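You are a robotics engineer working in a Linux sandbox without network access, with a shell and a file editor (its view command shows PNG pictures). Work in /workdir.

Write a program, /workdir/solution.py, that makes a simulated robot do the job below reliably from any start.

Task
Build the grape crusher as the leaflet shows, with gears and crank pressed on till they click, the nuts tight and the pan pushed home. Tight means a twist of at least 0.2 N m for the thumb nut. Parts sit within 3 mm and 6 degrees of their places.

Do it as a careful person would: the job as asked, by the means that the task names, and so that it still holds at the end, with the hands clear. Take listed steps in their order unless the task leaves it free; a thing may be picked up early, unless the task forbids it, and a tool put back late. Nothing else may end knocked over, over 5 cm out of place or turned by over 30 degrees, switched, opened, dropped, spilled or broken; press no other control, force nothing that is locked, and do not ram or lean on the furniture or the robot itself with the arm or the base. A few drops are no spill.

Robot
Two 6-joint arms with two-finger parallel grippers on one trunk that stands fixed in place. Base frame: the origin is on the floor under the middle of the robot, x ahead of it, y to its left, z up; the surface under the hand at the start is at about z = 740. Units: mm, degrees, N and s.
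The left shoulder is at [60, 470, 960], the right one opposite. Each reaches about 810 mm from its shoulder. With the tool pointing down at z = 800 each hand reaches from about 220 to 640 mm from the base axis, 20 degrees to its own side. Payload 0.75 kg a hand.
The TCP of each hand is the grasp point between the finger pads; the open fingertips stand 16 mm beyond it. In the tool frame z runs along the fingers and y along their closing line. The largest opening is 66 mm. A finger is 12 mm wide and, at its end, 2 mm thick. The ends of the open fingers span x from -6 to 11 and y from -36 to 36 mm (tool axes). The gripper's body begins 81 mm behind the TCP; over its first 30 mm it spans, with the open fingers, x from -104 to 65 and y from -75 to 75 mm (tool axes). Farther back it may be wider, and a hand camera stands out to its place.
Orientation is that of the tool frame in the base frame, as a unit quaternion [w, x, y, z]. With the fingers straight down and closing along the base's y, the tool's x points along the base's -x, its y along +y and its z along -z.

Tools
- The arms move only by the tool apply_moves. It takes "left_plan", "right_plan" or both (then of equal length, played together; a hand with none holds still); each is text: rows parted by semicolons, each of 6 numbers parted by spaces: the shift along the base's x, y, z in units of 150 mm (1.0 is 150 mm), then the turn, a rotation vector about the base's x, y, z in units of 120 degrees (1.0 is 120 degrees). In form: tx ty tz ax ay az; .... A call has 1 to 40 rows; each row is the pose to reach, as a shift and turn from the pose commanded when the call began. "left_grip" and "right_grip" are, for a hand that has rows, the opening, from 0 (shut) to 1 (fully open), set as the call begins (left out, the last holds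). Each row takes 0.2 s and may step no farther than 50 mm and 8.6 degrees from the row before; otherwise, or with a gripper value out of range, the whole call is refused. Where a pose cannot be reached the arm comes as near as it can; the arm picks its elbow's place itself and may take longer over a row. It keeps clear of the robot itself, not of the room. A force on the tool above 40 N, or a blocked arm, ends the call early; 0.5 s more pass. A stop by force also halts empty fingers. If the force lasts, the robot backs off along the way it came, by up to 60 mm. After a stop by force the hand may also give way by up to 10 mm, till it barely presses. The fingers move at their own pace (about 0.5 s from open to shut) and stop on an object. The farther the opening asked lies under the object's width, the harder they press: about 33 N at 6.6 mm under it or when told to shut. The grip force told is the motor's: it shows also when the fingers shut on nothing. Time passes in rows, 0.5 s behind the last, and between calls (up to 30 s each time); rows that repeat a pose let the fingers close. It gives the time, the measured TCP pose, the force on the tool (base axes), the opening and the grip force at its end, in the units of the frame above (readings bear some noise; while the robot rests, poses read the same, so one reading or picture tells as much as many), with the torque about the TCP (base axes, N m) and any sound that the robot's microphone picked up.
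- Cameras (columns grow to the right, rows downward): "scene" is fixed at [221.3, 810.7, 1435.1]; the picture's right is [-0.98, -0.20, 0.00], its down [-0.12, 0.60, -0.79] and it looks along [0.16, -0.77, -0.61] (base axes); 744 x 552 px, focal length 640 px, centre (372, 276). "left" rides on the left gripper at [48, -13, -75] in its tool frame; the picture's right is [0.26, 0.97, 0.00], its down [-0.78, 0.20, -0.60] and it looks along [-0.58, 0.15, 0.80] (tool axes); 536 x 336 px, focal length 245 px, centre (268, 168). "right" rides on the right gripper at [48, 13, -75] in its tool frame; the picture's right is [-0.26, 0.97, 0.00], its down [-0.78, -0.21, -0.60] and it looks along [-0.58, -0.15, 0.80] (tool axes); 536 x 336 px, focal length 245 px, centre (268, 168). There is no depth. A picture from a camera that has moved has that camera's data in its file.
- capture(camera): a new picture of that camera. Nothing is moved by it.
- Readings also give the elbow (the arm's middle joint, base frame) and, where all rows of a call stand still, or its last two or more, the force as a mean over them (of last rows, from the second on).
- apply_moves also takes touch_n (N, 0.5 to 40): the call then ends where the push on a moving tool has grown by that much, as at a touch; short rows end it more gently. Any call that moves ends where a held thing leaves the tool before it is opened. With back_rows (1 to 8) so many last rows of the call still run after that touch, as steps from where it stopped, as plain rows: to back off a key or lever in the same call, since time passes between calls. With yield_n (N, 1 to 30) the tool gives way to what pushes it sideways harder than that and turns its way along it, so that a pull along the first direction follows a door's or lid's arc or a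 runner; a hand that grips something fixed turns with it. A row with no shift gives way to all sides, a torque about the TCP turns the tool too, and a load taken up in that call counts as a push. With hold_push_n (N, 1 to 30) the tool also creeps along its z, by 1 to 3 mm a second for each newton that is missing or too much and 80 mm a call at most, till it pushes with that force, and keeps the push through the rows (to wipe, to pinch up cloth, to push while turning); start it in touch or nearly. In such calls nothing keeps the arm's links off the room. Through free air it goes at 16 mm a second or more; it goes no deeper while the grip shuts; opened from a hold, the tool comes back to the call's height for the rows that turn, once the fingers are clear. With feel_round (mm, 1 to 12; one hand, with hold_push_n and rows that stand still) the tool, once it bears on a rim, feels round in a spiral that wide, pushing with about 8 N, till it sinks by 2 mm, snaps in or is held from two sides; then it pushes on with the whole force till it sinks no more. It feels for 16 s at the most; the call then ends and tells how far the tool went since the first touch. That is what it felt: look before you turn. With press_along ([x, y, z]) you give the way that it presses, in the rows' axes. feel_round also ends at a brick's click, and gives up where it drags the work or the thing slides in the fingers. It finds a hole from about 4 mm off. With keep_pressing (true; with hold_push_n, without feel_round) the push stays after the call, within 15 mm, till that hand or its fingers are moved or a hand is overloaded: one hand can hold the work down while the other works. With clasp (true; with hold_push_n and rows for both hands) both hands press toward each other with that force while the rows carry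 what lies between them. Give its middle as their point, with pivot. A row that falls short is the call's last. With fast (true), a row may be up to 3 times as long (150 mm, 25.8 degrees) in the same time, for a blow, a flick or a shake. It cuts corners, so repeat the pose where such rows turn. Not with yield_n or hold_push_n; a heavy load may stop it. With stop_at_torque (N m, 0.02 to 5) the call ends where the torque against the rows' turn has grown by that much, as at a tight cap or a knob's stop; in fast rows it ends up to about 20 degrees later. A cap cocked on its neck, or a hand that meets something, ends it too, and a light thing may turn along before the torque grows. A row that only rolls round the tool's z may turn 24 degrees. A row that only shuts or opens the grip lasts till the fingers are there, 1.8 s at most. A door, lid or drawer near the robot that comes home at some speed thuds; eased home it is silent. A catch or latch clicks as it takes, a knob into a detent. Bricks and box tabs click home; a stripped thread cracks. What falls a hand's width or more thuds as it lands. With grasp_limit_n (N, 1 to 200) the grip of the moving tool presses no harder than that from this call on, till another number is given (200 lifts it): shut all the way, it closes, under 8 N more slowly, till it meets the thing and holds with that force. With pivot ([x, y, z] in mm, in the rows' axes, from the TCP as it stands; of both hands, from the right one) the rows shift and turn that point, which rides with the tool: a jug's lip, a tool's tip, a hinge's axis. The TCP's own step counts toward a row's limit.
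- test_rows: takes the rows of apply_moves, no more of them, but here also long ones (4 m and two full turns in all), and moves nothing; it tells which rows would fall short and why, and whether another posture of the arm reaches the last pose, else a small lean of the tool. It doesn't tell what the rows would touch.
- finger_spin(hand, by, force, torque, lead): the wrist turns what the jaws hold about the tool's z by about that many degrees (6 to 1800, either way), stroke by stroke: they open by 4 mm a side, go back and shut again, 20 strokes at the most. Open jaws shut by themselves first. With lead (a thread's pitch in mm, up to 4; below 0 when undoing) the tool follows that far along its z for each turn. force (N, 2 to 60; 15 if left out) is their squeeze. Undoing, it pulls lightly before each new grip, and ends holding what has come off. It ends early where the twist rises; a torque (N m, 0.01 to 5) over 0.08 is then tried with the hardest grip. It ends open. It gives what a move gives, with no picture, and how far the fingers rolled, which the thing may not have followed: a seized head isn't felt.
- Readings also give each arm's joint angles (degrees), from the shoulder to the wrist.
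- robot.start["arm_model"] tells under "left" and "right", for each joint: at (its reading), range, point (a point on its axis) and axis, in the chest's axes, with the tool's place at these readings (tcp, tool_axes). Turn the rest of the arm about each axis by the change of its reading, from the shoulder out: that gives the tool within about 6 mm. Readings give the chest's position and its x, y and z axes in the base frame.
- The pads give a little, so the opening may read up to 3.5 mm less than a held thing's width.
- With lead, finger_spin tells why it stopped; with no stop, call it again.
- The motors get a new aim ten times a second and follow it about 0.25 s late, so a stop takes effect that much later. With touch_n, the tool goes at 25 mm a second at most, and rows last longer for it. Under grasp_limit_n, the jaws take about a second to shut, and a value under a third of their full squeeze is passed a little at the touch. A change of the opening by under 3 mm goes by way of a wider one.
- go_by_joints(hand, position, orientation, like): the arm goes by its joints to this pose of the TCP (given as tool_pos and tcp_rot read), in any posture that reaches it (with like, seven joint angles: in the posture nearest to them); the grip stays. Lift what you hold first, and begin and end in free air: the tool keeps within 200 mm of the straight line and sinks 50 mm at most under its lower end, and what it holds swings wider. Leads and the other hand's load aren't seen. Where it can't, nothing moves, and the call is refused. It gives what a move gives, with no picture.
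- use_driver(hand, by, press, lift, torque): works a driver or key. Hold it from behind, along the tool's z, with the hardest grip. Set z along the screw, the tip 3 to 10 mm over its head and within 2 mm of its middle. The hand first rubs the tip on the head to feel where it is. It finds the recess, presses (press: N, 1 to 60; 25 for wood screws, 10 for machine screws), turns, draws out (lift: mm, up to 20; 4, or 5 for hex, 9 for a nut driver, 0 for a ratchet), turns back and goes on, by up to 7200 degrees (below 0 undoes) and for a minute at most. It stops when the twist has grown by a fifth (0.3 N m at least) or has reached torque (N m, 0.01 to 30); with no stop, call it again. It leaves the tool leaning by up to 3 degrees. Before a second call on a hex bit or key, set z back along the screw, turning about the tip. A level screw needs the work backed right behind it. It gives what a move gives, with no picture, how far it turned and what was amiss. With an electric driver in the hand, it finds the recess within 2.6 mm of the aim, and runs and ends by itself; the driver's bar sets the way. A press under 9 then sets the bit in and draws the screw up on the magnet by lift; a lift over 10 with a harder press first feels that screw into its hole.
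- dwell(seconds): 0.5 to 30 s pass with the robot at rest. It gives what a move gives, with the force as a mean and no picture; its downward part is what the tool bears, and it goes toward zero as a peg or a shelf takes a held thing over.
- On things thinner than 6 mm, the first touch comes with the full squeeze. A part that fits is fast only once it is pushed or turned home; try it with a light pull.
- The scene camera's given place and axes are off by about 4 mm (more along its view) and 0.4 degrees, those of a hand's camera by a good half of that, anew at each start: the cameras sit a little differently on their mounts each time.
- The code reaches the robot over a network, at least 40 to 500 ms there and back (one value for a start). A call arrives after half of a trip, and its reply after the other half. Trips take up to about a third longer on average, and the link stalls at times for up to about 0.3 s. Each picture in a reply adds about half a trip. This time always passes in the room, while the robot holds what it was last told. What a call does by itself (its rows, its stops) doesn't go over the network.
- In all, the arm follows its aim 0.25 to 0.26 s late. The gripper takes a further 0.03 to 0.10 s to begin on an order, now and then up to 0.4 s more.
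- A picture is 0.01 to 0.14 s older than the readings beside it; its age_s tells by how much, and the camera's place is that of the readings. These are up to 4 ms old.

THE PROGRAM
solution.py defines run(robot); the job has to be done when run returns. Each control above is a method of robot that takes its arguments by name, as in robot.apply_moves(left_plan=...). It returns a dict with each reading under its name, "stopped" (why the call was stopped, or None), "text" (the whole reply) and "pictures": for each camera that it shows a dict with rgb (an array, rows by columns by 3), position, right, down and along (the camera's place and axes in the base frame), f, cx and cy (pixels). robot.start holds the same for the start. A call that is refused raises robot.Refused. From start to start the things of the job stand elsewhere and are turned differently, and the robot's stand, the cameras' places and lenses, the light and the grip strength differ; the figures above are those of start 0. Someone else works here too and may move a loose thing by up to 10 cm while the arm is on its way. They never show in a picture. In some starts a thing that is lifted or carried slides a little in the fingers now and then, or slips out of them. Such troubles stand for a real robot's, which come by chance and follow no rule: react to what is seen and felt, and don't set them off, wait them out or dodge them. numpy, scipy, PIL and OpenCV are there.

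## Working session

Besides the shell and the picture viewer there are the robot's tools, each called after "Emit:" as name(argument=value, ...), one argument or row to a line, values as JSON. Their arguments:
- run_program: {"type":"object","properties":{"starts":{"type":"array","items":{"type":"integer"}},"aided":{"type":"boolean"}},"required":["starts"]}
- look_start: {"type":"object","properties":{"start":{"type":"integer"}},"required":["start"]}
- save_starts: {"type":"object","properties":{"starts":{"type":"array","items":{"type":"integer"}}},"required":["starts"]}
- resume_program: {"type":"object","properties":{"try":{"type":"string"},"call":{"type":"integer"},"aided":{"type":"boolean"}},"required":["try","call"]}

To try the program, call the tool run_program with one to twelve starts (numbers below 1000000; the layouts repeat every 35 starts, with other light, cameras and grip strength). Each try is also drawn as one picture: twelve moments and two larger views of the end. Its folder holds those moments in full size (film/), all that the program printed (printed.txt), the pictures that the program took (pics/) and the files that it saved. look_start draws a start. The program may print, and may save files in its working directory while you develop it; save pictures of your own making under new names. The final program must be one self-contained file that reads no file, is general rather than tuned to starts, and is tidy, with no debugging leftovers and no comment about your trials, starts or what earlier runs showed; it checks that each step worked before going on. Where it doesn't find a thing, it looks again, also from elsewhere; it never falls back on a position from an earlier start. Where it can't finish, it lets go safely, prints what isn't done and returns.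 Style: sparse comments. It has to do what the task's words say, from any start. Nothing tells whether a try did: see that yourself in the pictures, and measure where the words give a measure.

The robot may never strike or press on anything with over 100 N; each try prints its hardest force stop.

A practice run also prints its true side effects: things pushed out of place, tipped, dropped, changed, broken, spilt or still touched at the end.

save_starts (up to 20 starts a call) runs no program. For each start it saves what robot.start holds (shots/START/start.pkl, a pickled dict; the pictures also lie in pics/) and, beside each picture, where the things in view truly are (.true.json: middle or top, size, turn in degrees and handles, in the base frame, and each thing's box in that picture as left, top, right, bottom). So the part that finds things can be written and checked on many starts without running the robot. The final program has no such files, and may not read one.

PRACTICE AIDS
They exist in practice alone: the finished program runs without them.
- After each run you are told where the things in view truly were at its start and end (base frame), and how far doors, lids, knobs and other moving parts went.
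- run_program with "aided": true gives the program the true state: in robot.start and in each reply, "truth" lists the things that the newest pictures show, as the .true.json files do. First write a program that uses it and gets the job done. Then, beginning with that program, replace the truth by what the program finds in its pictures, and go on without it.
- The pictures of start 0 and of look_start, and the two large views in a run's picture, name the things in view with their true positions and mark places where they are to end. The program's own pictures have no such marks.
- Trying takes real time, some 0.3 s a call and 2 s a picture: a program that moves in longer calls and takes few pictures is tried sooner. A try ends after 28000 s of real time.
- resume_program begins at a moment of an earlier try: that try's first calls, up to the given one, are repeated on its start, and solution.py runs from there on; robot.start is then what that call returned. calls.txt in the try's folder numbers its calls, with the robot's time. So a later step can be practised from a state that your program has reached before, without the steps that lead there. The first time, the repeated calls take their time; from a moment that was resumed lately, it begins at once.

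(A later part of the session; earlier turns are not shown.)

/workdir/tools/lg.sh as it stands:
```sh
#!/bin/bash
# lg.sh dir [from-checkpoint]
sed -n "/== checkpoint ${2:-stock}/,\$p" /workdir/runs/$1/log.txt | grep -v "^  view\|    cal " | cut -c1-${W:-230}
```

```bash
cd /workdir; cat src/l_fit.py; cat src/t8.py; cat tools/off.py tools/feas.py; cat /tmp/d45.py
```

```text
# ---------------------------------------------------------------- putting parts in

FEEL = {'bar': (6 * Y, 2.2 * X), 'hopper': (4 * Y, 3 * X), **dict.fromkeys(('pan', 'crank', *GEARS), (3.5 * Y, 2.5 * Z))}


def untried(tried, way):
    """The likeliest place of a hole, across a way, after it was missed at some places."""
    P = lattice(*[np.arange(-3, 3.1, 0.2)] * 2, [0]) @ onto(Z, way).T
    apart = np.linalg.norm(P[:, None] - np.reshape(tried, (-1, 3)), axis=2)
    weight = (1 + (P * P).sum(1) / 1.5) ** -2.5 * (1 - 0.8 * np.exp(-(apart / 0.8) ** 4)).prod(1)
    return P[(np.exp(-((P[:, None] - P) ** 2).sum(2) / 0.5) @ weight).argmax()]


class Fitter(Handler):
    """Lines parts up with the frame by sight and pushes them home. Places are in the frame's coordinates."""

    def frame_in(self, view, hidden=()):
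        """The frame's pose as a view has it."""
        T, doubt = self.cal.expect(view, 'frame')
        doubt = doubt + pivoted(spread(0.25, 0.8), T[:3, 3] - put(T, 110 * Z))
        fit = locate(view, FRAME, T, doubt, self.around(self.frame) + list(hidden))
        return fit.T if fit.support > 0.5 else T

    def sight(self, arm):
        """Where the frame is, and how the part lies in the hand, from one picture; None if it has left the hand."""
        view = self.snap(arm)
        return self.frame_in(view, [(arm.held.shape, arm.T @ arm.hold)]) if self.see_hold(arm, view) else None

    def line_up(self, arm, goal, point, way, turn):
        """Brings the held part to a pose; one point of the tool matters most, and along a way it matters least."""
        T = goal @ inv(arm.hold)
        for n in range(4):
            if n and norm(gap(T, arm.T)[:3]) < turn:
                break
            behind = shifted(T, -5 * way)
            if arm.follow(arm.line(behind) + arm.line(shifted(T, -0.7 * way), start=behind), 15):
                raise Trouble('a %s met something on its way' % arm.held.kind)
        arm.settle(T, point, 0.55, way, 4, 9)

    def seat(self, arm, local, lead, way, depth, short, turn=1.3):
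        """Slides the held part along a way from where it could first touch, till it is at most a little short of a pose.

        Where it sticks, it is drawn back and tried beside, and every other time it feels about for the hole."""
        F, tried, first = self.sight(arm), [], arm.hold
        if F is not None:
            arm.inside = arm.T[:3, 3]
            if arm.follow(arm.line(F @ shifted(local, -way * (depth + 6)) @ inv(arm.hold))):
                raise Trouble('a %s met something on its way' % arm.held.kind)
            F = self.sight(arm)
        while F is not None and len(tried) < 10:
            aside, point, ahead = untried(tried, way), put(arm.hold, lead), F[:3, :3] @ way
            self.line_up(arm, F @ shifted(local, aside - way * (depth + 2.5)), point, ahead, turn)
            say('    peck from', gap(inv(F) @ arm.T @ arm.hold, local), 'aside', aside)
            T, within = F @ shifted(local, aside) @ inv(arm.hold), min(0.7 * short, 1.5)
            left = arm.slide(T, point, ahead, within)
            if left > short + 0.5 and len(tried) % 2 and arm.held.kind in FEEL:
                arm.rub(shifted(T, -ahead * left), *FEEL[arm.held.kind] @ F[:3, :3].T, 3 * ahead)
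                rest = put(T, point) - put(arm.T, point)
                say('    rub from', float(left), 'to', -rest, arm.force, truth(self, arm.held.kind))
                left = arm.slide(shifted(T, ahead * (rest @ ahead) - rest), point, ahead, within) if rest @ ahead < left - 1.5 else rest @ ahead
            miss = put(inv(F) @ arm.T, point) - put(local, lead)
            F = self.sight(arm)
            if F is None:
                return self.frame.T
            off = gap(inv(F) @ arm.T @ arm.hold, local)
            say('    peck to', miss, 'left', float(left), 'seen', off, arm.force, truth(self, arm.held.kind))
            if left < short + 0.5 and -off[3:] @ way < short + 1.5 and norm(off[:3]) < 8 * turn:
                return F
            tried.append(miss - way * (miss @ way))
            arm.follow(arm.line(shifted(arm.T, -ahead * (depth + 3 - left))), 15, free=False)
            if norm(gap(arm.hold, first)[:3]) > 12 or norm(put(arm.hold, lead) - put(first, lead)) > 4 + arm.held.shape.radius / 15:
                break
        arm.worn = True
        raise Trouble('a %s does not go in' % arm.held.kind)

    def found_at(self, thing, views, home, way, span, tilts=(0,)):
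        """A part's pose in the frame by some pictures, if it is near its place or up to span along the way out of it."""
        F, others = self.frame_in(views[-1], [(thing.shape, thing.T)]), self.around(thing)
        turns = [rmat(onto(Z, way) @ t) for t in lattice(tilts, tilts, [0])]
        guesses = [F @ pose(R @ home[:3, :3], home[:3, 3] + way * d) for d in np.arange(0, span + 1, 2) for R in turns]
        guesses = rank(thing.shape, views, guesses, np.zeros((1, 3)), 2, others)[:3] + [F @ home]
        fits = [Fit(thing.shape, views, T, spread(2, 1.0), others=others) for T in guesses]
        fit = max(fits, key=lambda f: f.support + 0.03 * (f is fits[-1]))
        say('    found', thing.kind, float(fit.support), int(fit.size), gap(inv(F) @ fit.T, home))
        return inv(F) @ fit.T if fit.support > 0.5 else None

    def in_place(self, thing, view, home, way, span):
        """Whether a part is seen in its place. A doubtful sight is checked from elsewhere; a part that is gone counts as lost."""
        def near(local):
            return local is not None and norm(gap(local, home)[3:]) < 2.6 and norm(gap(local, home)[:3]) < (5 if thing.shape.radius < 40 else 3)

        home = min(home @ spins(thing.kind), key=lambda T: norm(gap(T, thing.local)[:3]))
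        found, views = self.found_at(thing, [view], home, way, span) if view else None, []
        while not near(found) and len(views) < 2:
            point = put(self.frame.T @ home, thing.shape.mid) + self.frame.T[:3, :3] @ way * 8
            views.append(self.look_at(point, NEAR[thing.kind], None, views + [view] * bool(view), [thing], 50 if way[2] else 35))
            self.refresh(*views)
            found = self.found_at(thing, views, home, way, span, (0, -7, 7, -16, 16) if len(views) > 1 else (0,))
        if found is None:
            self.lose(thing, thing.T)
        thing.local, thing.state = found, 'built' if near(found) else 'loose'
        thing.way, thing.sure = self.frame.T[:3, :3] @ way * max(span + 6 - gap(found, home)[3:] @ way, 8), True
        return near(found)

    def poke(self, points, way, distance, force, thing):
        """Pushes a part along with the shut fingertips, till one of these points of it is where it belongs."""
        F = self.frame.T
        way = F[:3, :3] @ way
        price, *push = self.fingertip(put(F, points), way, distance, thing)
        if not np.isfinite(price):
            raise Trouble('no finger can push a %s' % thing.kind)
        arm, T, tip = push
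        say('    poke plan', arm.h, float(price), T[:3, 2], put(inv(F) @ T, tip))
        self.travel(arm, shifted(T, -way * (distance + 8) - T[:3, 2] * 15), 0)
        seen = self.frame_in(self.snap(arm))
        T, arm.inside = seen @ inv(F) @ T, arm.T[:3, 3]
        arm.follow(arm.line(shifted(T, -way * (distance + 6))))
        arm.settle(shifted(T, -way * (distance + 3)), tip, 0.8, way, 2)
        if distance > 30:
            arm.follow(arm.line(shifted(T, -way * 8), 5), 10, free=False)
        arm.slide(shifted(T, way * 2), tip, way)
        arm.push(force * way, tip, way)
        short = (put(T, tip) - put(arm.T, tip)) @ way
        say('    poke', arm.h, put(inv(seen) @ arm.T, tip), arm.force, float(short))
        self.draw_back(arm, -way * min(distance + 6, 24) - arm.T[:3, 2] * 25)
        return arm

    def goal(self, local, way, cost=0.0):
        return Station(self.frame.T @ local, self.frame.T[:3, :3] @ way, cost, 'goal')

    def offer(self, thing, goals, farther=10 * Z):
        """Brings a part near the way in to one of its goals; returns the arm and the goal in the frame's coordinates."""
        F = self.frame.T
        leave = self.fetch(thing, goals)
        self.travel(leave.arm, shifted(leave.T, leave.station.way + farther))
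        return leave.arm, inv(F) @ leave.part

    def leave_at(self, arm, local, state='loose'):
        self.let_go(arm, self.frame.T @ local, 'frame', state)
        return self.snap(arm)

class TimeUp(BaseException): pass
def report(b, e):
    import traceback
    if isinstance(e, Trouble): say('TROUBLE', b.now, e)
    else: say('CRASH', b.now, traceback.format_exc())
    if b.link.last['time'] > b.limit: raise TimeUp
def run(robot):
    import resource
    b = Builder(robot)
    steps = [(n.replace('finding the parts', 'stock').replace(' roller', '').replace(' gear', '').replace(' ', ''), s) for n, s in b.steps()]
    names, first = [n for n, _ in steps], 0
    b.limit = globals().get('LIMIT', 1e9)
    if 'STATE' in globals() and robot.start['time'] > 1:
        import base64; restore(b, pickle.loads(base64.b64decode(STATE))); first = names.index(AFTER) + 1; b.limit = globals().get('LIMIT2', 1e9)
    if globals().get('NO_SCREW'): b.screw = lambda nut: None
    only = 'nut%d' % (1 + int(abs(robot.start['left_tool_pos'][0]) * 10) % 4)
    try:
        for name, step in steps[first:]:
            if name in globals().get('SKIP', ()) or globals().get('ONE_NUT') and name.startswith('nut') and name != only: continue
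            b.now = name
            if b.attempt(step, globals().get('TRIES', 8)): say('GAVE UP', name); break
            checkpoint(b, name)
            if name == globals().get('UNTIL') or b.link.last['time'] > b.limit: return
        b.now = 'withdraw'; b.attempt(b.withdraw, 3)
    except TimeUp: say('TIME UP')
    finally: say('RSS', resource.getrusage(resource.RUSAGE_SELF).ru_maxrss // 1024, 'cpu', float(_time.process_time()))
exec(open('/workdir/tools/dev2.py').read())
def say(*a): print(*a)
def leg(g): return '%s:%s/w%d/lean%d' % (g.station.role, g.arm.h[0], g.width, angle(g.T[:3, 2], -Z))
_x=open('/workdir/src/x_dev.py').read(); exec(_x[_x.index('def restore'):].split('\n#--')[0])
class Still(Exception): pass
def offline(f):
    st=pickle.load(open(f,'rb')); start={}
    for h,d in st['arms'].items():
        T=fk(h,d['q']); x,y,z,w=Rotation.from_matrix(T[:3,:3]).as_quat()
        start.update({h+'_tcp_rot':[w,x,y,z],h+'_tool_pos':T[:3,3],h+'_joint angles':np.insert(d['q'],2,0),h+'_force':[0,0,0],h+'_wrist_torque':[0,0,0],h+'_gripper_width':d['width']})
    R=type('R',(),dict(start=start))(); b=Builder(R); restore(b,st)
    for a in b.arms.values():
        def follow(path,*x,a=a,**k): a.q=np.array(path[-1]); print('  follow',a.h,len(path),a.T[:3,3])
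        a.follow=follow; a.set_posture=lambda q:None
    return b
exec(open('/workdir/tools/dev2.py').read())
def say(*a): pass
class FA:
    def __init__(s,h): s.h=h; s.held=None; s.q=PARKED
def fake(x,y,seed=None):
    b=Builder.__new__(Builder); b.cal=Calibration(); b.things=[]; b.cal.base['frame']=at(x,y,740); b.frame=b.add('frame',FRAME,np.eye(4),'frame'); b.wall=y+WALL; b.shunned=[]
    if seed is not None: b.cal.x[:44]=np.random.default_rng(seed).normal(size=44)*np.tile(b.cal.ARM,2)*0.8
    b.add('leaflet',LEAFLET,at(198,0,0),'frame'); b.arms={h:FA(h) for h in SIDE}; return b
def best_at(b,kind,st):
    th=Thing(b.cal,kind,SHAPES[kind],st[0].T); out={}
    gs=[g for g in grasps_of(kind) if usable(kind,*g[:2])]; G=np.array([g[0] for g in gs]); S=spins(kind); others=b.around()
    for h in SIDE:
        T=np.array([s.tools(G,S) for s in st]); c=np.array([b.reach_costs(h,t,s.way)+s.cost/2+b.blindness(h,at(*s.way)@t) for t,s in zip(T,st)])+np.array([g[2] for g in gs])[:,None]/2
        for i in np.argsort(c.ravel())[:300]:
            k=np.unravel_index(i,c.shape); key=h,int(gs[k[1]][1])
            if not c[k]<out.get(key,(np.inf,))[0]: continue
            e=c[k]+b.crowding(th,Grasp(b.arms[h],T[k],gs[k[1]][1],st[k[0]],T[k]@inv(G[k[1]])),others,0.7)
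            if e<out.get(key,(np.inf,))[0]: out[key]=(e,angle(T[k][:3,2],-Z),k[0],k[1])
    return ' '.join('%s%d:%.1f/l%d/s%d'%(h[0].upper(),w,*v[:3]) for (h,w),v in sorted(out.items(),key=lambda i:i[1][0])[:2]) or 'NONE'
FRAMES=((480,-150),(480,-50),(480,55),(530,-150),(530,-100),(535,-50),(535,0),(530,50),(581,-50),(578,-100))
exec(open('/tmp/d44.py').read().split("if __name__")[0])
def best(b,P):
    h='left'
    T=np.tile(np.eye(4),(len(RS),1,1)); T[:,:3,:3]=RS; T[:,:3,3]=P-np.einsum('nij,nj->ni',RS,low)
    q=b.cal.roughly(h,T); c=strain(q); body=HANDS[h][1]
    idx=np.where(np.isfinite(c))[0]; idx=idx[(T[idx,2,:3]@body.V.T+T[idx,2,3:]).min(1)>TABLE]; others=b.around()
    Fi=inv(b.frame.T); d=np.array([FRAME.depth(put(Fi@T[i],body.V)).min() for i in idx]); idx=idx[d>0][:400]
    return max([b.room(h,T[i],0,others,8) for i in idx]+[-9])
for f in ((528,-100),(528,0)):
    b=fake(*f); print(f)
    for y in range(110,39,-10): print(y,' '.join('%4.0f'%best(b,np.array([f[0]+x,f[1]+y,755.])) for x in range(80,131,10)))
```

```bash
cd /workdir; cat src/m_build.py; W=150 tools/lg.sh 042_start95 | head -40; ls runs/042_start95
```

```text
# ---------------------------------------------------------------- screwing

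AXIS, NUT = 100.6, 135.8
HOME_X = {'pan': -6, 'crank': -80.3, **dict.fromkeys(GEARS, -65.7)}


def round_nut(centre, azimuth, tilt, roll):
    R = leaning(azimuth, tilt, roll)
    return pose(R, centre + 2.5 * Z + 4 * R[:, 2] - R @ TIP)


class Screwer(Fitter):
    """Turns a nut down its stud in strokes of the whole hand about the stud."""

    def stroke(self, nut):
        """The arm, the azimuths, the tilt and the roll of the best clockwise stroke round a nut.

        The nut has eight flats, and the fingers square it up to the nearest one as they shut."""
        centre, others, options = put(self.frame.T, [*nut.local[:2, 3], NUT]), self.around(nut), []
        azimuths = np.arange(360, -360, -7.5)
        for arm, tilt, roll in itertools.product(self.arms.values(), range(0, 69, 4), (0, 180)):
            T = np.array([round_nut(centre, a, tilt, roll) for a in azimuths[:48]])
            q, high = (self.cal.roughly(arm.h, at(0, 0, z) @ T) for z in (0, 10))
            cost = np.maximum(strain(q), strain(high)) + 2 * np.maximum(1 - (q[:, 4] - 10) / 30, 0) ** 2
            room = np.array([self.room(arm.h, U, 37, others, 6) if c < 4.5 else 0 for U, c in zip(T, cost)])
            q, cost, room = np.tile(q, (2, 1)), np.tile(cost + self.distaste(arm.h, T), 2), np.tile(room, 2)
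            for first, steps in itertools.product(range(48), (4, 5, 11, 17, 23, 29)):
                span = slice(first, first + steps + 1)
                swing = np.abs(np.diff(q[span], axis=0)).max()
                if room[span].min() > 1.5 and swing < 28:
                    price = (8 + steps) / (steps + 1 if steps > 4 else 3) + 0.25 * cost[span].max() + 0.06 * (6 - room[span].min()) + (swing / 30) ** 2
                    options.append((price, arm, azimuths[span], tilt, roll))
        for _, arm, turns, tilt, roll in sorted(options, key=lambda o: o[0]):
            T = round_nut(centre + 8 * Z, turns[len(turns) // 2], tilt, roll)
            if np.isfinite(strain(self.cal.roughly(arm.h, T @ at(0, 0, -STAND_OFF)))) and self.room(arm.h, T @ at(0, 0, -20), 37, others) > 1.5:
                return arm, turns, tilt, roll
        raise Trouble('no hand can turn a nut')

    def screw(self, nut):
        """Turns a nut till it takes a twist well over what is asked, or the fingers slide on it; a short stroke checks that."""
        arm, azimuths, tilt, roll = self.stroke(nut)
        say('    stroke', arm.h, azimuths[0], azimuths[-1], tilt, roll)
        middle, place, turned, signs = len(azimuths) // 2, nut.local[:3, 3].copy(), 0, 0

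        def tool(azimuth):
            return round_nut(put(F, place), azimuth, tilt, roll)

        def arc(*turns):
            return [arm.joints(tool(a)) for a in turns]

        def azimuth_now():
            return min(np.linspace(azimuths[0], azimuths[-1], 200), key=lambda a: -np.trace(leaning(a, tilt, roll).T @ arm.T[:3, :3]))

        F = self.frame.T
        self.travel(arm, tool(azimuths[middle]) @ at(0, 0, -STAND_OFF), 37)
        F, arm.inside, now = self.frame_in(self.snap(arm)), arm.T[:3, 3], azimuths[middle]
        arm.follow(arm.line(tool(now)))
        unseen, hard, idle = np.inf, False, 0
        while signs < (2 if place[2] < NUT + 2.5 else 5):
            if arm.follow(arc(now, *azimuths[azimuths > now][::-1]), first=[arm.q - arm.band(arm.q)[0]], grip=37):
                raise Trouble('the fingers met something beside a nut')
            if unseen > 350 or hard:
                view, idle, unseen = self.snap(arm, False), idle + 1, 0
                F, found = self.frame_in(view, [(nut.shape, nut.T)]), self.found_at(nut, [view], at(*place[:2], NUT - 2), Z, 12)
                place[2] = np.clip(place[2] - 1 if found is None else found[2, 3], NUT - 0.5, 146)
                if place[2] < nut.local[2, 3] - 1.2:
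                    nut.local, idle = at(*place), 0
                if idle > 9:
                    raise Trouble('a nut does not get tight')
            arm.settle(tool(azimuths[0]), TIP, 1.2 if hard else 2.3, Z, 2, 9)
            low = hard or place[2] < NUT + 2
            if low:
                arm.grip(0)
            stop = arm.follow(arc(*azimuths[1:6 if hard else None]), force=-Z * (7 if place[2] > NUT + 4 else 2), first=[arm.aim] * 2 * (not low),
                              grip=0, free=False, stop_at_torque=0.25 if low else 0.4)
            if not 15 < arm.width < 28:
                raise Trouble('the fingers did not close on a nut as they should')
            now = azimuth_now()
            say('    turn', int(turned), float(place[2]), 'w', arm.width, 'by', float(azimuths[0] - now), 'tip', put(inv(F) @ arm.T, TIP) - place, arm.force, arm.torque, (stop or '')[30:55], truth(self, 'nut', place), 't', float(self.link.last['time']))
            hard = bool(stop) or arm.torque[2] > 0.28 or arm.width < 21.5
            signs = signs + 1 if hard else max(signs - 0.5, 0)
            turned, unseen = turned + azimuths[0] - now + 7, unseen + azimuths[0] - now + 7
            if low or hard:
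                arm.relax(37)
        if abs(now - azimuths[middle]) > 12:
            arm.follow(arc(*np.linspace(now, azimuths[middle], 2 + int(abs(now - azimuths[middle]) / 7.5))))
        self.draw_back(arm)
        say('    screwed', float(turned))


# ---------------------------------------------------------------- the leaflet's steps

class Builder(Screwer):
    def built(self, *kinds):
        return [t for t in self.things if t.kind in kinds and t.state == 'built']

    def pick(self, kind, goals):
        """The part of a kind that is easiest to get to its goal; one that is held or already at the frame comes first."""
        things = [t for t in self.things if t.kind == kind and t.state != 'built']
        things = [t for t in things if t.state == 'held' or t.anchor == 'frame'] or things
        if not things:
            raise Trouble('a %s is not found' % kind)
        if len(things) > 1:
            things.sort(key=lambda t: min(self.plan(t, goals)[1], 12) + norm(t.T[:3, 3] - goals[0].T[:3, 3]) / 300 + 4 * t.failures)
        things[0].failures += 1
        return things[0]

    def clear_way(self, zone, *kept):
        """Moves the loose parts out of a box in front of the frame."""
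        zone = Shape([zone], 30), self.frame.T
        for thing in self.things:
            if thing.state != 'fixed' and (thing.state == 'held' or not thing.anchor) and thing not in kept and (thing.state == 'held' or apart(thing.shape, thing.T, *zone, 1) < 1):
                self.put_aside(thing, [zone])

    def press_home(self, thing, view, home, way, span, points):
        """Checks a part that has been let go, and pushes it on while it stands out."""
        for force in (4, 7, None):
            if self.in_place(thing, view, home, way, span):
                return
            out = (thing.local - home)[:3, 3] @ way
            if not force or out < 1.5 or angle(thing.local[:3, 0] * np.sign(thing.local[0, 0]), X) > 15:
                raise Trouble('a %s does not sit right' % thing.kind)
            view = self.snap(self.poke(points, -way, out + 2, force, thing))

    def lower(self, kind, home, goals, entry, engaged, points, turn=1.3, lead=0):
        """Lowers a part from the height at which it could first touch, lets it go once it is engaged, and sees that it is down."""
        thing, view = self.pick(kind, goals), None
        if thing.state == 'held' or thing.anchor != 'frame' or thing.failures % 3 == 0:
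            arm, local = self.offer(thing, goals)
            self.seat(arm, local, lead * Z, -Z, entry - local[2, 3], max(engaged - local[2, 3], 1.5), turn)
            view = self.leave_at(arm, min(home @ spins(kind), key=lambda T: norm(gap(T, local)[:3])))
        self.press_home(thing, view, home, Z, entry - home[2, 3], points)

    def put_pan(self):
        pan, home, handle = self.pick('pan', []), at(-6, 0, 31), [[-79.6, 0, 31]]
        if pan.anchor != 'frame' or pan.state == 'held' or pan.failures % 3 == 0:
            if pan.state != 'held':
                self.clear_way(box(-205, -56, -62, 62, 0, 80), pan)
            arm, local = self.offer(pan, [self.goal(pose(rot(Y, 2), [-60, 0, 33.5]), -54 * X)], 16 * Z - 6 * X)
            self.seat(arm, local, 50 * X, X, 46, 4)
            arm.shift(arm.T[:3, 3] - 3 * Z, free=False)
            pan.way = self.frame.T[:3, :3] @ (-54 * X)
            self.let_go(arm, self.frame.T @ at(-60, 0, 31), 'frame')
        view = self.snap(self.poke(handle, X, -6 - pan.local[0, 3], 4, pan))
        pan.local = home
        self.press_home(pan, view, home, -X, 56, handle)

    def put_block(self, x, y):
        home = at(x, y, 96)
        goals = [self.goal(at(x, y, z), (131 - z) * Z, cost) for z, cost in ((98, 0), (107, 3), (113, 6), (117.8, 10))]
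        self.lower('block', home, goals, 123.3, 118, [[x + dx, y + dy, 95] for dx in (-2, -5, -7.5) for dy in (0, 2.5, -2.5)], lead=-8)

    def put_roller(self, kind, y):
        goals = [self.goal(at(0, y, AXIS + d), (34 - d) * Z, d / 5) for d in (0, 3, 6, 9, 12)]
        self.lower(kind, at(0, y, AXIS), goals, 130, 105, [[0, y, AXIS + 19.6]])

    def put_bar(self, x):
        goals = [self.goal(pose(rot(Y, -r), [x, 0, 121]), 28 * Z, r / 2) for r in (0, 4, 8)]
        self.lower('bar', at(x, 0, 116.3), goals, 141.5, 130, [[x, y, 125.3] for y in (0, 15, -15)], 0.45)

    def put_hopper(self):
        self.lower('hopper', at(0, 0, 125.3), [self.goal(at(0, 0, 129), 21 * Z)], 142, 135, [[0, y, 127] for y in (65, -65)], 0.45)

    def press_on(self, kind, goals, lead, depth):
        """Slides a gear or the crank on its shaft, turning it to and fro where teeth meet, and presses till it clicks."""
        if self.built(kind):
            return
        thing = self.pick(kind, [])
        arm, local = self.offer(thing, goals, -8 * X)
        clicks, turn = self.link.clicks, 0
        try:
            F = self.seat(arm, shifted(local, (7 - depth) * X), lead * X, X, 7, 3)
            point, ahead = put(arm.hold, lead * X), F[:3, 0]
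            for turn in (0, 7, -7, 13, -13, 4, -4):
                T = F @ local @ pose(rot(X, turn)) @ inv(arm.hold)
                if turn:
                    arm.follow(arm.line(shifted(T, -ahead * (left + 2.5))), 10, free=False)
                left = arm.slide(T, point, ahead, 1.5)
                say('    slide', turn, float(left), arm.force, truth(self, thing.kind))
                if left < 5 or self.link.clicks > clicks:
                    break
            for force in ((5, 0, -1.2), (8, 0, -2), (8, -4, 0), (8, 4, -2), (11, 0, -3), (11, -3, 2)):
                if self.link.clicks == clicks:
                    arm.push(F[:3, :3] @ force, point, ahead)
                    say('    push', force, gap(inv(F) @ arm.T @ arm.hold, local), arm.force, self.link.clicks - clicks)
        except Trouble:
            if self.link.clicks == clicks:
                raise
        arm.relax()
        self.cal.loosen('frame', 2, 1)
        if self.link.clicks == clicks:
            arm.worn = True
            raise Trouble('the %s does not click' % kind)
        local = local @ pose(rot(X, turn))
        found = self.found_at(thing, [self.leave_at(arm, local, 'built')], local, -X, depth)
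        thing.local = local if found is None else pose(found[:3, :3], local[:3, 3])

    def put_gear(self, kind, y):
        phases = [15 - math.degrees(math.atan2(t.local[2, 1], t.local[1, 1])) for t in self.built(*GEARS)] or range(0, 30, 6)
        depth = 10 if y > 0 else 30.2
        self.press_on(kind, [self.goal(pose(rot(X, a), [-65.7, y, AXIS]), -(depth + 7) * X) for a in phases], 5, depth)

    def put_nut(self, x, y):
        nut = next((t for t in self.things if t.kind == 'nut' and t.anchor and t.state != 'held' and norm(t.local[:2, 3] - [x, y]) < 9), None)
        if not nut:
            goals = [self.goal(at(x, y, 142.5), 16 * Z)]
            nut = self.pick('nut', goals)
            arm, local = self.offer(nut, goals)
            self.seat(arm, local, -8 * Z, -Z, 7.5, 2.5)
            self.leave_at(arm, at(x, y, 142))
        self.screw(nut)
        nut.state = 'built'

    def put_crank(self):
        goals = [self.goal(pose(rot(X, a), [-80.3, -21, AXIS]), -27 * X, (a / 60) ** 2) for a in range(-48, 49, 12)]
        self.press_on('crank', goals, 9, 19.4)

    def review(self):
        """Looks the crusher over, and pushes the pan home again if it has come forward."""
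        views = []
        for _ in range(2):
            views.append(self.look_at(put(self.frame.T, [-60, 0, 70]), 260, None, views, [self.frame] + self.built(*SHAPES), 35))
        self.refresh(*views)
        for thing in self.built('pan', 'crank', *GEARS):
            found = self.found_at(thing, views, thing.local, -X, 20)
            if found is not None and found[0, 3] < HOME_X[thing.kind] - 2.5:
                self.poke([[-79.6, 0, 31]] if thing.kind == 'pan' else put(at(HOME_X[thing.kind], *thing.local[1:3, 3]), ring(0, -7 * X, 9, 6)),
                          X, HOME_X[thing.kind] - found[0, 3] + 2, 6, thing)
                if thing.kind != 'pan' or found[0, 3] < HOME_X['pan'] - 6:
                    raise Trouble('the %s stands out' % thing.kind)

    def steps(self):
        steps = [('finding the parts', self.take_stock), ('pan', self.put_pan)]
        steps += [('block %d' % n, partial(self.put_block, *p)) for n, p in enumerate(itertools.product((50, -50), (21, -21)), 1)]
        steps += [(kind, partial(self.put_roller, kind, y)) for kind, y in zip(ROLLERS, (21, -21))]
        steps += [('bar %d' % n, partial(self.put_bar, x)) for n, x in enumerate((50, -50), 1)]
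        steps += [(kind, partial(self.put_gear, kind, y)) for kind, y in zip(GEARS, (21, -21))]
        steps += [('hopper', self.put_hopper)] + [('nut %d' % n, partial(self.put_nut, *p)) for n, p in enumerate(STUDS, 1)]
        return steps + [('crank', self.put_crank), ('last check', self.review)]

    def attempt(self, step, tries=10):
        """Tries a step till it works, putting things right in between; returns why it did not work, if so."""
        for n in range(tries):
            try:
                if n:
                    self.regain()
                step()
                return None
            except Exception as trouble:
                why = str(trouble) or repr(trouble)
                report(self, trouble)
        return why

    def withdraw(self):
        """Sets down what the hands still hold, and parks them."""
        for arm in self.arms.values():
            if arm.held:
                self.put_aside(arm.held)
        for arm in self.arms.values():
            self.park(arm)


def run(robot):
    builder = Builder(robot)
    steps = builder.steps()
    for n, (_, step) in enumerate(steps):
        why = builder.attempt(step)
        if why:
            print('Not done: %s (%s).' % (', '.join(name for name, _ in steps[n:]), why))
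            break
    else:
        print('The crusher is built.')
    why = builder.attempt(builder.withdraw, 3)
    if why:
        print('The hands are not parked (%s).' % why)
calls.txt
film
film.png
log.txt
moves.pkl
pics
printed.txt
solution.py
v000.pkl
v001.pkl
v002.pkl
v003.pkl
v004.pkl
v005.pkl
v006.pkl
v007.pkl
v008.pkl
v009.pkl
v010.pkl
v011.pkl
v012.pkl
v013.pkl
v014.pkl
v015.pkl
v016.pkl
v017.pkl
v018.pkl
v019.pkl
v020.pkl
v021.pkl
v022.pkl
v023.pkl
v024.pkl
v025.pkl
v026.pkl
v027.pkl
v028.pkl
v029.pkl
v030.pkl
v031.pkl
v032.pkl
v033.pkl
v034.pkl
v035.pkl
v036.pkl
v037.pkl
v038.pkl
v039.pkl
v040.pkl
v041.pkl
v042.pkl
v043.pkl
v044.pkl
v045.pkl
v046.pkl
v047.pkl
v048.pkl
v049.pkl
v050.pkl
v051.pkl
v052.pkl
v053.pkl
v054.pkl
v055.pkl
v056.pkl
v057.pkl
v058.pkl
v059.pkl
v060.pkl
v061.pkl
v062.pkl
v063.pkl
v064.pkl
v065.pkl
v066.pkl
v067.pkl
v068.pkl
v069.pkl
v070.pkl
v071.pkl
v072.pkl
v073.pkl
v074.pkl
v075.pkl
v076.pkl
v077.pkl
v078.pkl
v079.pkl
v080.pkl
v081.pkl
v082.pkl
v083.pkl
v084.pkl
v085.pkl
v086.pkl
v087.pkl
v088.pkl
v089.pkl
v090.pkl
v091.pkl
v092.pkl
v093.pkl
v094.pkl
v095.pkl
v096.pkl
v097.pkl
v098.pkl
v099.pkl
v100.pkl
v101.pkl
v102.pkl
v103.pkl
v104.pkl
v105.pkl
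v106.pkl
v107.pkl
v108.pkl
v109.pkl
v110.pkl
v111.pkl
```

```bash
cd /workdir; head -c 1500 runs/042_start95/log.txt; echo; cat tools/dev2.py; cat src/x_dev.py; cat tools/sv.py; cat /tmp/d44.py
```

```text
  view 0 left t 0.00 call 1
  view 1 right t 0.90 call 3
  view 2 left t 9.50 call 7
    cal frame sup 0.78 size 1653 strain 1.08 [-0.81  2.12  3.03 11.45 -2.57 -9.2 ]
  view 3 left t 16.00 call 10
    cal frame sup 0.79 size 1884 strain 4.88 [  0.44   0.97  -1.04 -15.36  -3.23  -3.69]
  view 4 left t 20.10 call 12
    cal frame sup 0.81 size 1901 strain 0.72 [ 0.18 -0.06 -0.04 -0.58  1.07 -1.19]
  view 5 right t 28.20 call 15
    cal frame sup 0.82 size 1672 strain 2.14 [ 0.43 -3.02  2.51  3.15  3.67  8.58]
  view 6 right t 31.60 call 17
    cal frame sup 0.80 size 1756 strain 2.66 [-1.11  0.72  0.21 -1.73 -5.3  -6.41]
  view 7 right t 36.70 call 19
    cal frame sup 0.83 size 2097 strain 0.88 [ 0.    0.06  0.14  0.8  -0.64 -0.02]
  view 8 right t 41.00 call 21
  view 9 right t 43.30 call 23
  view 10 right t 46.10 call 25
  view 11 right t 49.30 call 27
  view 12 right t 51.30 call 29
  view 13 right t 55.20 call 31
    cal frame sup 0.90 size 236 strain 2.05 [ 0.11  0.05  0.06 -1.69  1.5   0.03]
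  view 14 left t 62.80 call 34
  view 15 left t 64.50 call 36
    cal frame sup 0.79 size 226 strain 1.28 [-0.34 -0.1  -0.18 -0.21 -3.4   1.24]
  view 16 left t 66.90 call 38
    cal frame sup 0.78 size 1479 strain 1.61 [-0.03 -0.05 -0.   -0.4   0.5  -0.26]
  view 17 left t 69.70 call 40
    cal frame sup 0.75 size 631 strain 2.19 [-0.19 -0.01 -0.12 -0.04 -0.53  0.23]
  view 18 left t 72.30 call 42
    cal frame sup 0.76 size 1797 strain 1.56 [-0.14 -0.02  0.   -0.4   0.15 -0.05]
 
import pickle,sys,os,glob,time
sys.path.insert(0,'/workdir/tools')
for _f in sorted(glob.glob('/workdir/src/[a-n]_*.py')): exec(compile(open(_f).read(),_f,'exec'))
from PIL import Image, ImageDraw
from scipy.optimize import least_squares
np.set_printoptions(precision=2,suppress=True,linewidth=170)
def qmat(q): return Rotation.from_quat([q[1],q[2],q[3],q[0]]).as_matrix()
def load(f):
    r=pickle.load(open(f,'rb')); v=View(r); v.rec=r; v.name=f.split('/')[-1][:-4]; v.T0=v.T.copy()
    if r['cam']!='scene':
        h=r['cam']; v.hand=h; v.width=r['read'][h+'_gripper_width']; v.q=np.delete(r['read'][h+'_joint angles'],2)
        v.read=pose(qmat(r['read'][h+'_tcp_rot']),r['read'][h+'_tool_pos'])
    return v
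_s=open('/workdir/tools/dev.py').read()
exec(_s[_s.index('def overlay'):_s.index('def quickmask')]); exec(_s[_s.index('def multifit'):])
def crop_at(v,items,P,half,s):
    u,w=np.rint(v.project(P)).astype(int); return overlay(v,items,s,(u-half,w-half,u+half,w+half),v.w==536)
def shapefit(build,P0,views,T,sched,fixed=(),step=2,pw=.3,doubt=None,slack=(.15,.4),others=(),verbose=True):
    "build(p)->(solids,marks); one pose, per-view slack"
    ks=[k for k in P0 if k not in fixed]; p=dict(P0); T0=T.copy(); K=len(ks); off=np.zeros((len(views),6))
    L=np.linalg.inv(spread(5,5) if doubt is None else doubt); S=np.linalg.inv(spread(*slack))
    for sg in sched:
        so,mk=build(p); sh=Shape(so,step,mk)
        def pts(x):
            q=dict(p); q.update(zip(ks,x)); so,mk=build(q); V=np.vstack(list(so)+[m for m,_ in mk]); return V[sh.a]*(1-sh.t)+V[sh.b]*sh.t
        x0=np.array([p[k] for k in ks],float); dP=np.array([(pts(x0+.01*e)-sh.P)/.01 for e in np.eye(K)]).reshape(K,len(sh.P),3)
        N=K+6+6*len(views); H=np.zeros((N,N)); g=np.zeros(N); rs=[]
        for j,v in enumerate(views):
            U=moved(T,off[j]); s=Sight(v,sh,U,others); b=slice(K+6+6*j,K+12+6*j); H[b,b]+=S; g[b]-=S@off[j]
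            if len(s.i)<5: rs.append(0); continue
            Q,uv,n,size=s.lines(U); e,tr=nearest_edge(*find_edges(v,uv,n,max(3,round(2.5*sg))),sg)
            a=(np.c_[n,-(n*Q[:,:2]).sum(1)/Q[:,2]]*v.f/Q[:,2:])@v.T[:3,:3].T
            Jp=np.hstack([np.cross(sh.P[s.i]@U[:3,:3].T,a)*math.pi/180,a]); Jk=np.einsum('kni,ni->nk',dP[:,s.i],a@U[:3,:3])
            J=np.hstack([Jk,Jp,Jp]); w=tr*np.minimum(size,14)*np.where(s.outline,1,.6)/(8*sg**2); ix=np.r_[np.arange(K+6),K+6+6*j+np.arange(6)]
            H[np.ix_(ix,ix)]+=J.T@(J*w[:,None]); g[ix]+=J.T@(w*e); rs.append(tr@size/size.sum())
        H[:K,:K]+=np.eye(K)*pw**2*(1 if sg<3.5 else 10); H[K:K+6,K:K+6]+=L; g[K:K+6]+=L@gap(T0,T)
        dx=np.linalg.solve(H,g)
        for k,d_ in zip(ks,dx): p[k]+=d_
        T=moved(T,dx[K:K+6]); off+=dx[K+6:].reshape(-1,6)
    if verbose: print({k:round(float(v),1) for k,v in p.items()},np.array(rs),gap(T,T0))
    so,mk=build(p); return p,Shape(so,step,mk),[moved(T,d) for d in off],T
def getter(p): return lambda s:[p[k] for k in s.split()]
SCH=(6,5,4,4,3,3,2,2,1.5,1.5,1,1,.8,.8,.7,.7,.7)

def loadv(f, cal=None):
    "a view saved by x_dev; cal = the calibration to place it with (else the one at the time)"
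    r=pickle.load(open(f,'rb')); pic=dict(r['pic'],rgb=cv2.imdecode(r['rgb'],1)[...,::-1]); v=View(pic); v.rec=r; v.name=f.split('/')[-1][:-4]
    v.hand,v.q,v.width=r['hand'],r['q'],r['width']
    if cal is None:
        cal=Calibration(); cal.x=r['x']; cal.base=r['base']
    v.cal=cal; v.T=cal.camera(v.hand,v.q); v.set_fingers(cal.tool(v.hand,v.q),v.width); return v
def loadcal(d):
    c=Calibration(); c.x,c.cov,c.seen,c.base=pickle.load(open(d+'/cal.pkl','rb')); return c
def bench(d,cls=None,calfile=True,k=-1):
    "an offline bench with the views of a run"
    b=(cls or Finder).__new__(cls or Finder); fs=sorted(glob.glob(d+'/v*.pkl'))
    b.cal=loadcal(d); b.things=[]; b.wood={}; b.wall=b.cal.fixture("frame")[1,3]+WALL; b.all=[loadv(f,b.cal) for f in fs]; return b

import pickle, time as _time
_LOG = open('log.txt', 'w')
def say(*a):
    _LOG.write(' '.join(np.array2string(np.asarray(x), precision=2, suppress_small=True) if isinstance(x, np.ndarray) else '%.2f' % x if isinstance(x, float) else str(x) for x in a) + '\n'); _LOG.flush()
_N = [0]
TRUTH = {}
_snap, _call = Bench.view_of, Link.call
def _view_of(self, arm, picture):
    v = _snap(self, arm, picture); v.n = _N[0]; _N[0] += 1
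    pickle.dump(dict(pic={k: picture[k] for k in ('position', 'right', 'down', 'along', 'f', 'cx', 'cy')}, rgb=cv2.imencode('.png', v.rgb[..., ::-1])[1], hand=arm.h, q=arm.q, width=arm.width, x=self.cal.x.copy(), base=dict(self.cal.base),
        things=[(t.kind, t.state, t.T) for t in self.things], hold=(arm.held.kind, arm.hold) if arm.held else None, time=self.link.last['time'], truth=self.link.truth), open('v%03d.pkl' % v.n, 'wb'))
    say('  view', v.n, arm.h, 't', float(self.link.last['time']), 'call', self.link.n)
    return v
Bench.view_of = _view_of
Link.n, Link.truth = 0, None
def _linkcall(self, name, **k):
    r = _call(self, name, **k); self.n += 1
    if 'truth' in r: self.truth = r['truth']
    if r.get('stopped'): say('  STOP', name, r['stopped'][:150])
    for line in r['text'].split('\n'):
        if 'out of reach' in line or line.startswith('heard'): say('  TEXT', self.n, line[:250])
    return r
Link.call = _linkcall
_add = Calibration.add
def _caladd(self, view, name, fit):
    T = self.expect(view, name)[0]; _add(self, view, name, fit)
    say('    cal', name, 'sup', float(fit.support), 'size', int(fit.size), 'strain', float(fit.strain), gap(fit.T, T))
Calibration.add = _caladd

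def _trace(cls, name, show=None):
    f = getattr(cls, name)
    def g(self, *a, **k):
        t0 = _time.time()
        try: r = f(self, *a, **k)
        except Trouble as e:
            say('  !', name, e); raise
        if show: say(' ', name, *show(self, r, *a), '(%.1fs cpu-wall)' % (_time.time() - t0) if _time.time() - t0 > 3 and name == 'best_plan' else '')
        return r
    setattr(cls, name, g)
def _leg(g): return '%s:%s/w%d/l%d' % (g.station.role, g.arm.h[0], g.width, angle(g.T[:3, 2], -Z)) + '/tw%d' % norm(g.station.twist) * bool(g.station.twist.any())
_trace(Planner, 'best_plan', lambda s, r, t, *a: (t.kind, t.state, t.T[:3, 3], float(r[1]), [(_leg(a), _leg(b)) for a, b in r[0] or []]))
_trace(Seeker, 'inspect', lambda s, r, k, T, *a: (k, T[:3, 3], '->', *((r.kind, r.T[:3, 3], r.T[2, :3], float(r.merit), float(r.support), 'clue', float(r.clue)) if r else ())))
_trace(Handler, 'close_on', lambda s, r, arm, t, P, G, w: (t.kind, 'width', arm.width, 'of', w, 'miss', gap(arm.T, P @ G)[3:]))

_see = Handler.see_hold
def _see_hold(self, arm, view, *a):
    H = arm.hold
    fit = _see(self, arm, view, *a)
    if not fit: say('  ! see_hold fails, width', arm.width); return fit
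    say('    hold', arm.held.kind, 'sup', float(fit.support), 'size', int(fit.size), 'change', gap(arm.hold, H), 'width', arm.width) if fit.support < 0.55 or np.abs(gap(arm.hold, H)).max() > 2 else 0; return fit
Handler.see_hold = _see_hold
_fin = Fitter.frame_in
def _frame_in(self, view, *a):
    F = _fin(self, view, *a); say('    frame', gap(F, self.frame.T)) if np.abs(gap(F, self.frame.T)).max() > 1.5 or np.abs(gap(F, self.frame.T)).max() < 1e-6 else 0; return F
Fitter.frame_in = _frame_in
for _n in ('set_down', 'regain', 'hand_over'): _trace(Handler, _n, lambda s, r, *a: ('done t', float(s.link.last['time'])))
def checkpoint(b, name):
    say('== checkpoint', name, 'call', b.link.n, 't', float(b.link.last['time']))
    st = dict(prior=b.cal.prior, cal=(b.cal.x, b.cal.cov, b.cal.seen, b.cal.base), wood=b.wood, wall=b.wall, n=b.link.n,
              things=[{k: v for k, v in t.__dict__.items() if k not in ('cal', 'shape')} for t in b.things],
              arms={h: {k: (b.things.index(v) if k == 'held' and v else v) for k, v in a.__dict__.items() if k not in ('cal', 'link', 'dice')} for h, a in b.arms.items()})
    pickle.dump(st, open('ck_%s.pkl' % name, 'wb'))
    pickle.dump(st['cal'], open('cal.pkl', 'wb'))
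def restore(b, st):
    b.cal.x, b.cal.cov, b.cal.seen, b.cal.base = st['cal']; b.wood, b.wall, b.views = st['wood'], st['wall'], []
    b.cal.prior = st.get('prior', b.cal.prior)
    for d in st['things']:
        t = b.add(d['kind'], {**SHAPES, **FIXTURES, 'leaflet': LEAFLET}[d['kind']], d['local']); t.__dict__.update(d)
    b.frame = [t for t in b.things if t.kind == 'frame'][0]
    for h, d in st['arms'].items():
        b.arms[h].__dict__.update(d)
        b.arms[h].inside = b.arms[h].bound = None
        if d['held'] is not None: b.arms[h].held = b.things[d['held']]
        b.arms[h].read()
    b.link.n, b.stocked = st['n'], True
    b.models = {h: type('V', (View,), {})(dict(rgb=np.zeros((336, 536, 3), np.uint8), f=245., cx=268., cy=168., position=np.zeros(3), right=X, down=Y, along=Z)) for h in SIDE}
#--
_MOVES = open('moves.pkl', 'wb')
_send = Arm.send
def _armsend(self, aims, grip=None, free=True, **k):
    q0, a0, band = self.q.copy(), self.aim.copy(), self.band(self.q)
    r = _send(self, aims, grip, free, **k)
    pickle.dump(dict(h=self.h, q0=q0, a0=a0, q=self.q, aim=self.aim, aims=aims, F=self.force, M=self.torque, free=free, k=k, stop=r, held=self.held and self.held.kind, band=band, n=self.link.n, width=self.width), _MOVES); _MOVES.flush()
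    return r
Arm.send = _armsend
def truth(*a):
    try: return _truth(*a)
    except Exception: return 'T?'
def _truth(b, name, place=None):
    held = [a.T[:3, 3] for a in b.arms.values() if a.held]
    near = put(b.frame.T, place) if place is not None else held[0] if held else b.frame.T[:3, 3]
    T = [t for t in b.link.truth or [] if name.split()[-1] in t['name'] and 'board' not in t['name'] and norm(np.array(t['centre']) - near) < 70]
    fr = [t for t in b.link.truth or [] if 'frame' in t['name']]
    if fr: TRUTH['frame'] = np.array(fr[0]['centre']) + [13, 0, -71]
    t = min(T, key=lambda t: norm(np.array(t['centre']) - near), default=None)
    return 'T%s y%d t%d' % (np.round(t['centre'] - TRUTH.get('frame', b.frame.T[:3, 3])).astype(int).tolist(), t['yaw'], t.get('tilt')) if t else ''
def resumed(robot):
    import base64
    b = Builder(robot); restore(b, pickle.loads(base64.b64decode(STATE))); return b
"sv.py dir n1 n2 ... : sheet of saved views with the believed things drawn"
exec(open('/workdir/tools/dev2.py').read())
d=sys.argv[1]; ims=[]; plain='-p' in sys.argv; s=float(os.environ.get('S',1.3))
ALL={**SHAPES,**FIXTURES,'leaflet':LEAFLET}
for n in [a for a in sys.argv[2:] if a!='-p']:
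    v=loadv('/workdir/runs/%s/v%03d.pkl'%(d,int(n))); r=v.rec
    items=[(ALL[k],T) for k,st,T in r['things'] if st!='held' and k in SHAPES]
    if r['hold']: items.append((SHAPES[r['hold'][0]],v.cal.tool(v.hand,v.q)@r['hold'][1]))
    im=cv2.resize(v.rgb,None,fx=s,fy=s,interpolation=cv2.INTER_CUBIC)
    if not plain:
        for sh,T in items:
            i,_=sh.seen(put(inv(T),v.eye)); P=put(T,sh.P[i]); P=P[put(inv(v.T),P)[:,2]>10]
            for u,w in (v.project(P)+.5)*s-.5:
                if 0<=u<im.shape[1]-1 and 0<=w<im.shape[0]-1: im[int(round(w)),int(round(u))]=(255,0,255)
    im=np.ascontiguousarray(im[::-1,::-1]); cv2.putText(im,str(n),(5,20),0,.6,(255,255,0),2); ims.append(im)
c=int(os.environ.get('C',2))
while len(ims)%c: ims.append(ims[0]*0)
Image.fromarray(np.vstack([np.hstack(ims[i:i+c]) for i in range(0,len(ims),c)])).save('/tmp/o.png')
exec(open('/workdir/tools/feas.py').read())
RS=np.array([leaning(a,t,r) for t in range(0,71,3) for a in range(-110,111,5) for r in range(0,360,10)])
tips=np.vstack([put(L,FINGER.solids[0][:4]) for L in jaws(0)])
low=tips[(RS[:,2]@tips.T).argmin(1)]
def top(b,P,n=3):
    out=[]
    for h in SIDE:
        T=np.tile(np.eye(4),(len(RS),1,1)); T[:,:3,:3]=RS; T[:,:3,3]=P-np.einsum('nij,nj->ni',RS,low)
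        q=b.cal.roughly(h,T); c=strain(q); body=HANDS[h][1]
        ok=np.isfinite(c)&((T[:,2,:3]@body.V.T+T[:,2,3:]).min(1)>TABLE+4)
        idx=np.where(ok)[0]; others=b.around()
        # quick
        Fi=inv(b.frame.T); d=np.array([FRAME.depth(put(Fi@T[i],body.V)).min() for i in idx]); idx=idx[d>4]
        r=np.array([b.room(h,T[i],0,others,12) for i in idx])
        good=idx[r>0.5]; rr=r[r>0.5]
        for k in np.argsort(c[good]+4*(1-rr/12)**2)[:n]:
            i=good[k]; out.append('%s c%.1f room%.1f z%s q%s'%(h[0],c[i],rr[k],np.round(RS[i][:,2],2),np.round(q[i])))
        out.append('%s n=%d'%(h[0],len(good)))
    return out
if __name__=='__main__':
  for name,f,rel in (('13',(528,-50),(93,91)),('27',(528,0),(100,61)),('29',(528,-100),(95,82))):
    b=fake(*f); t0=time.time()
    print(name,*top(b,np.array([f[0]+rel[0],f[1]+rel[1],752.])),'%.0fs'%(time.time()-t0),sep='\n  ')
```

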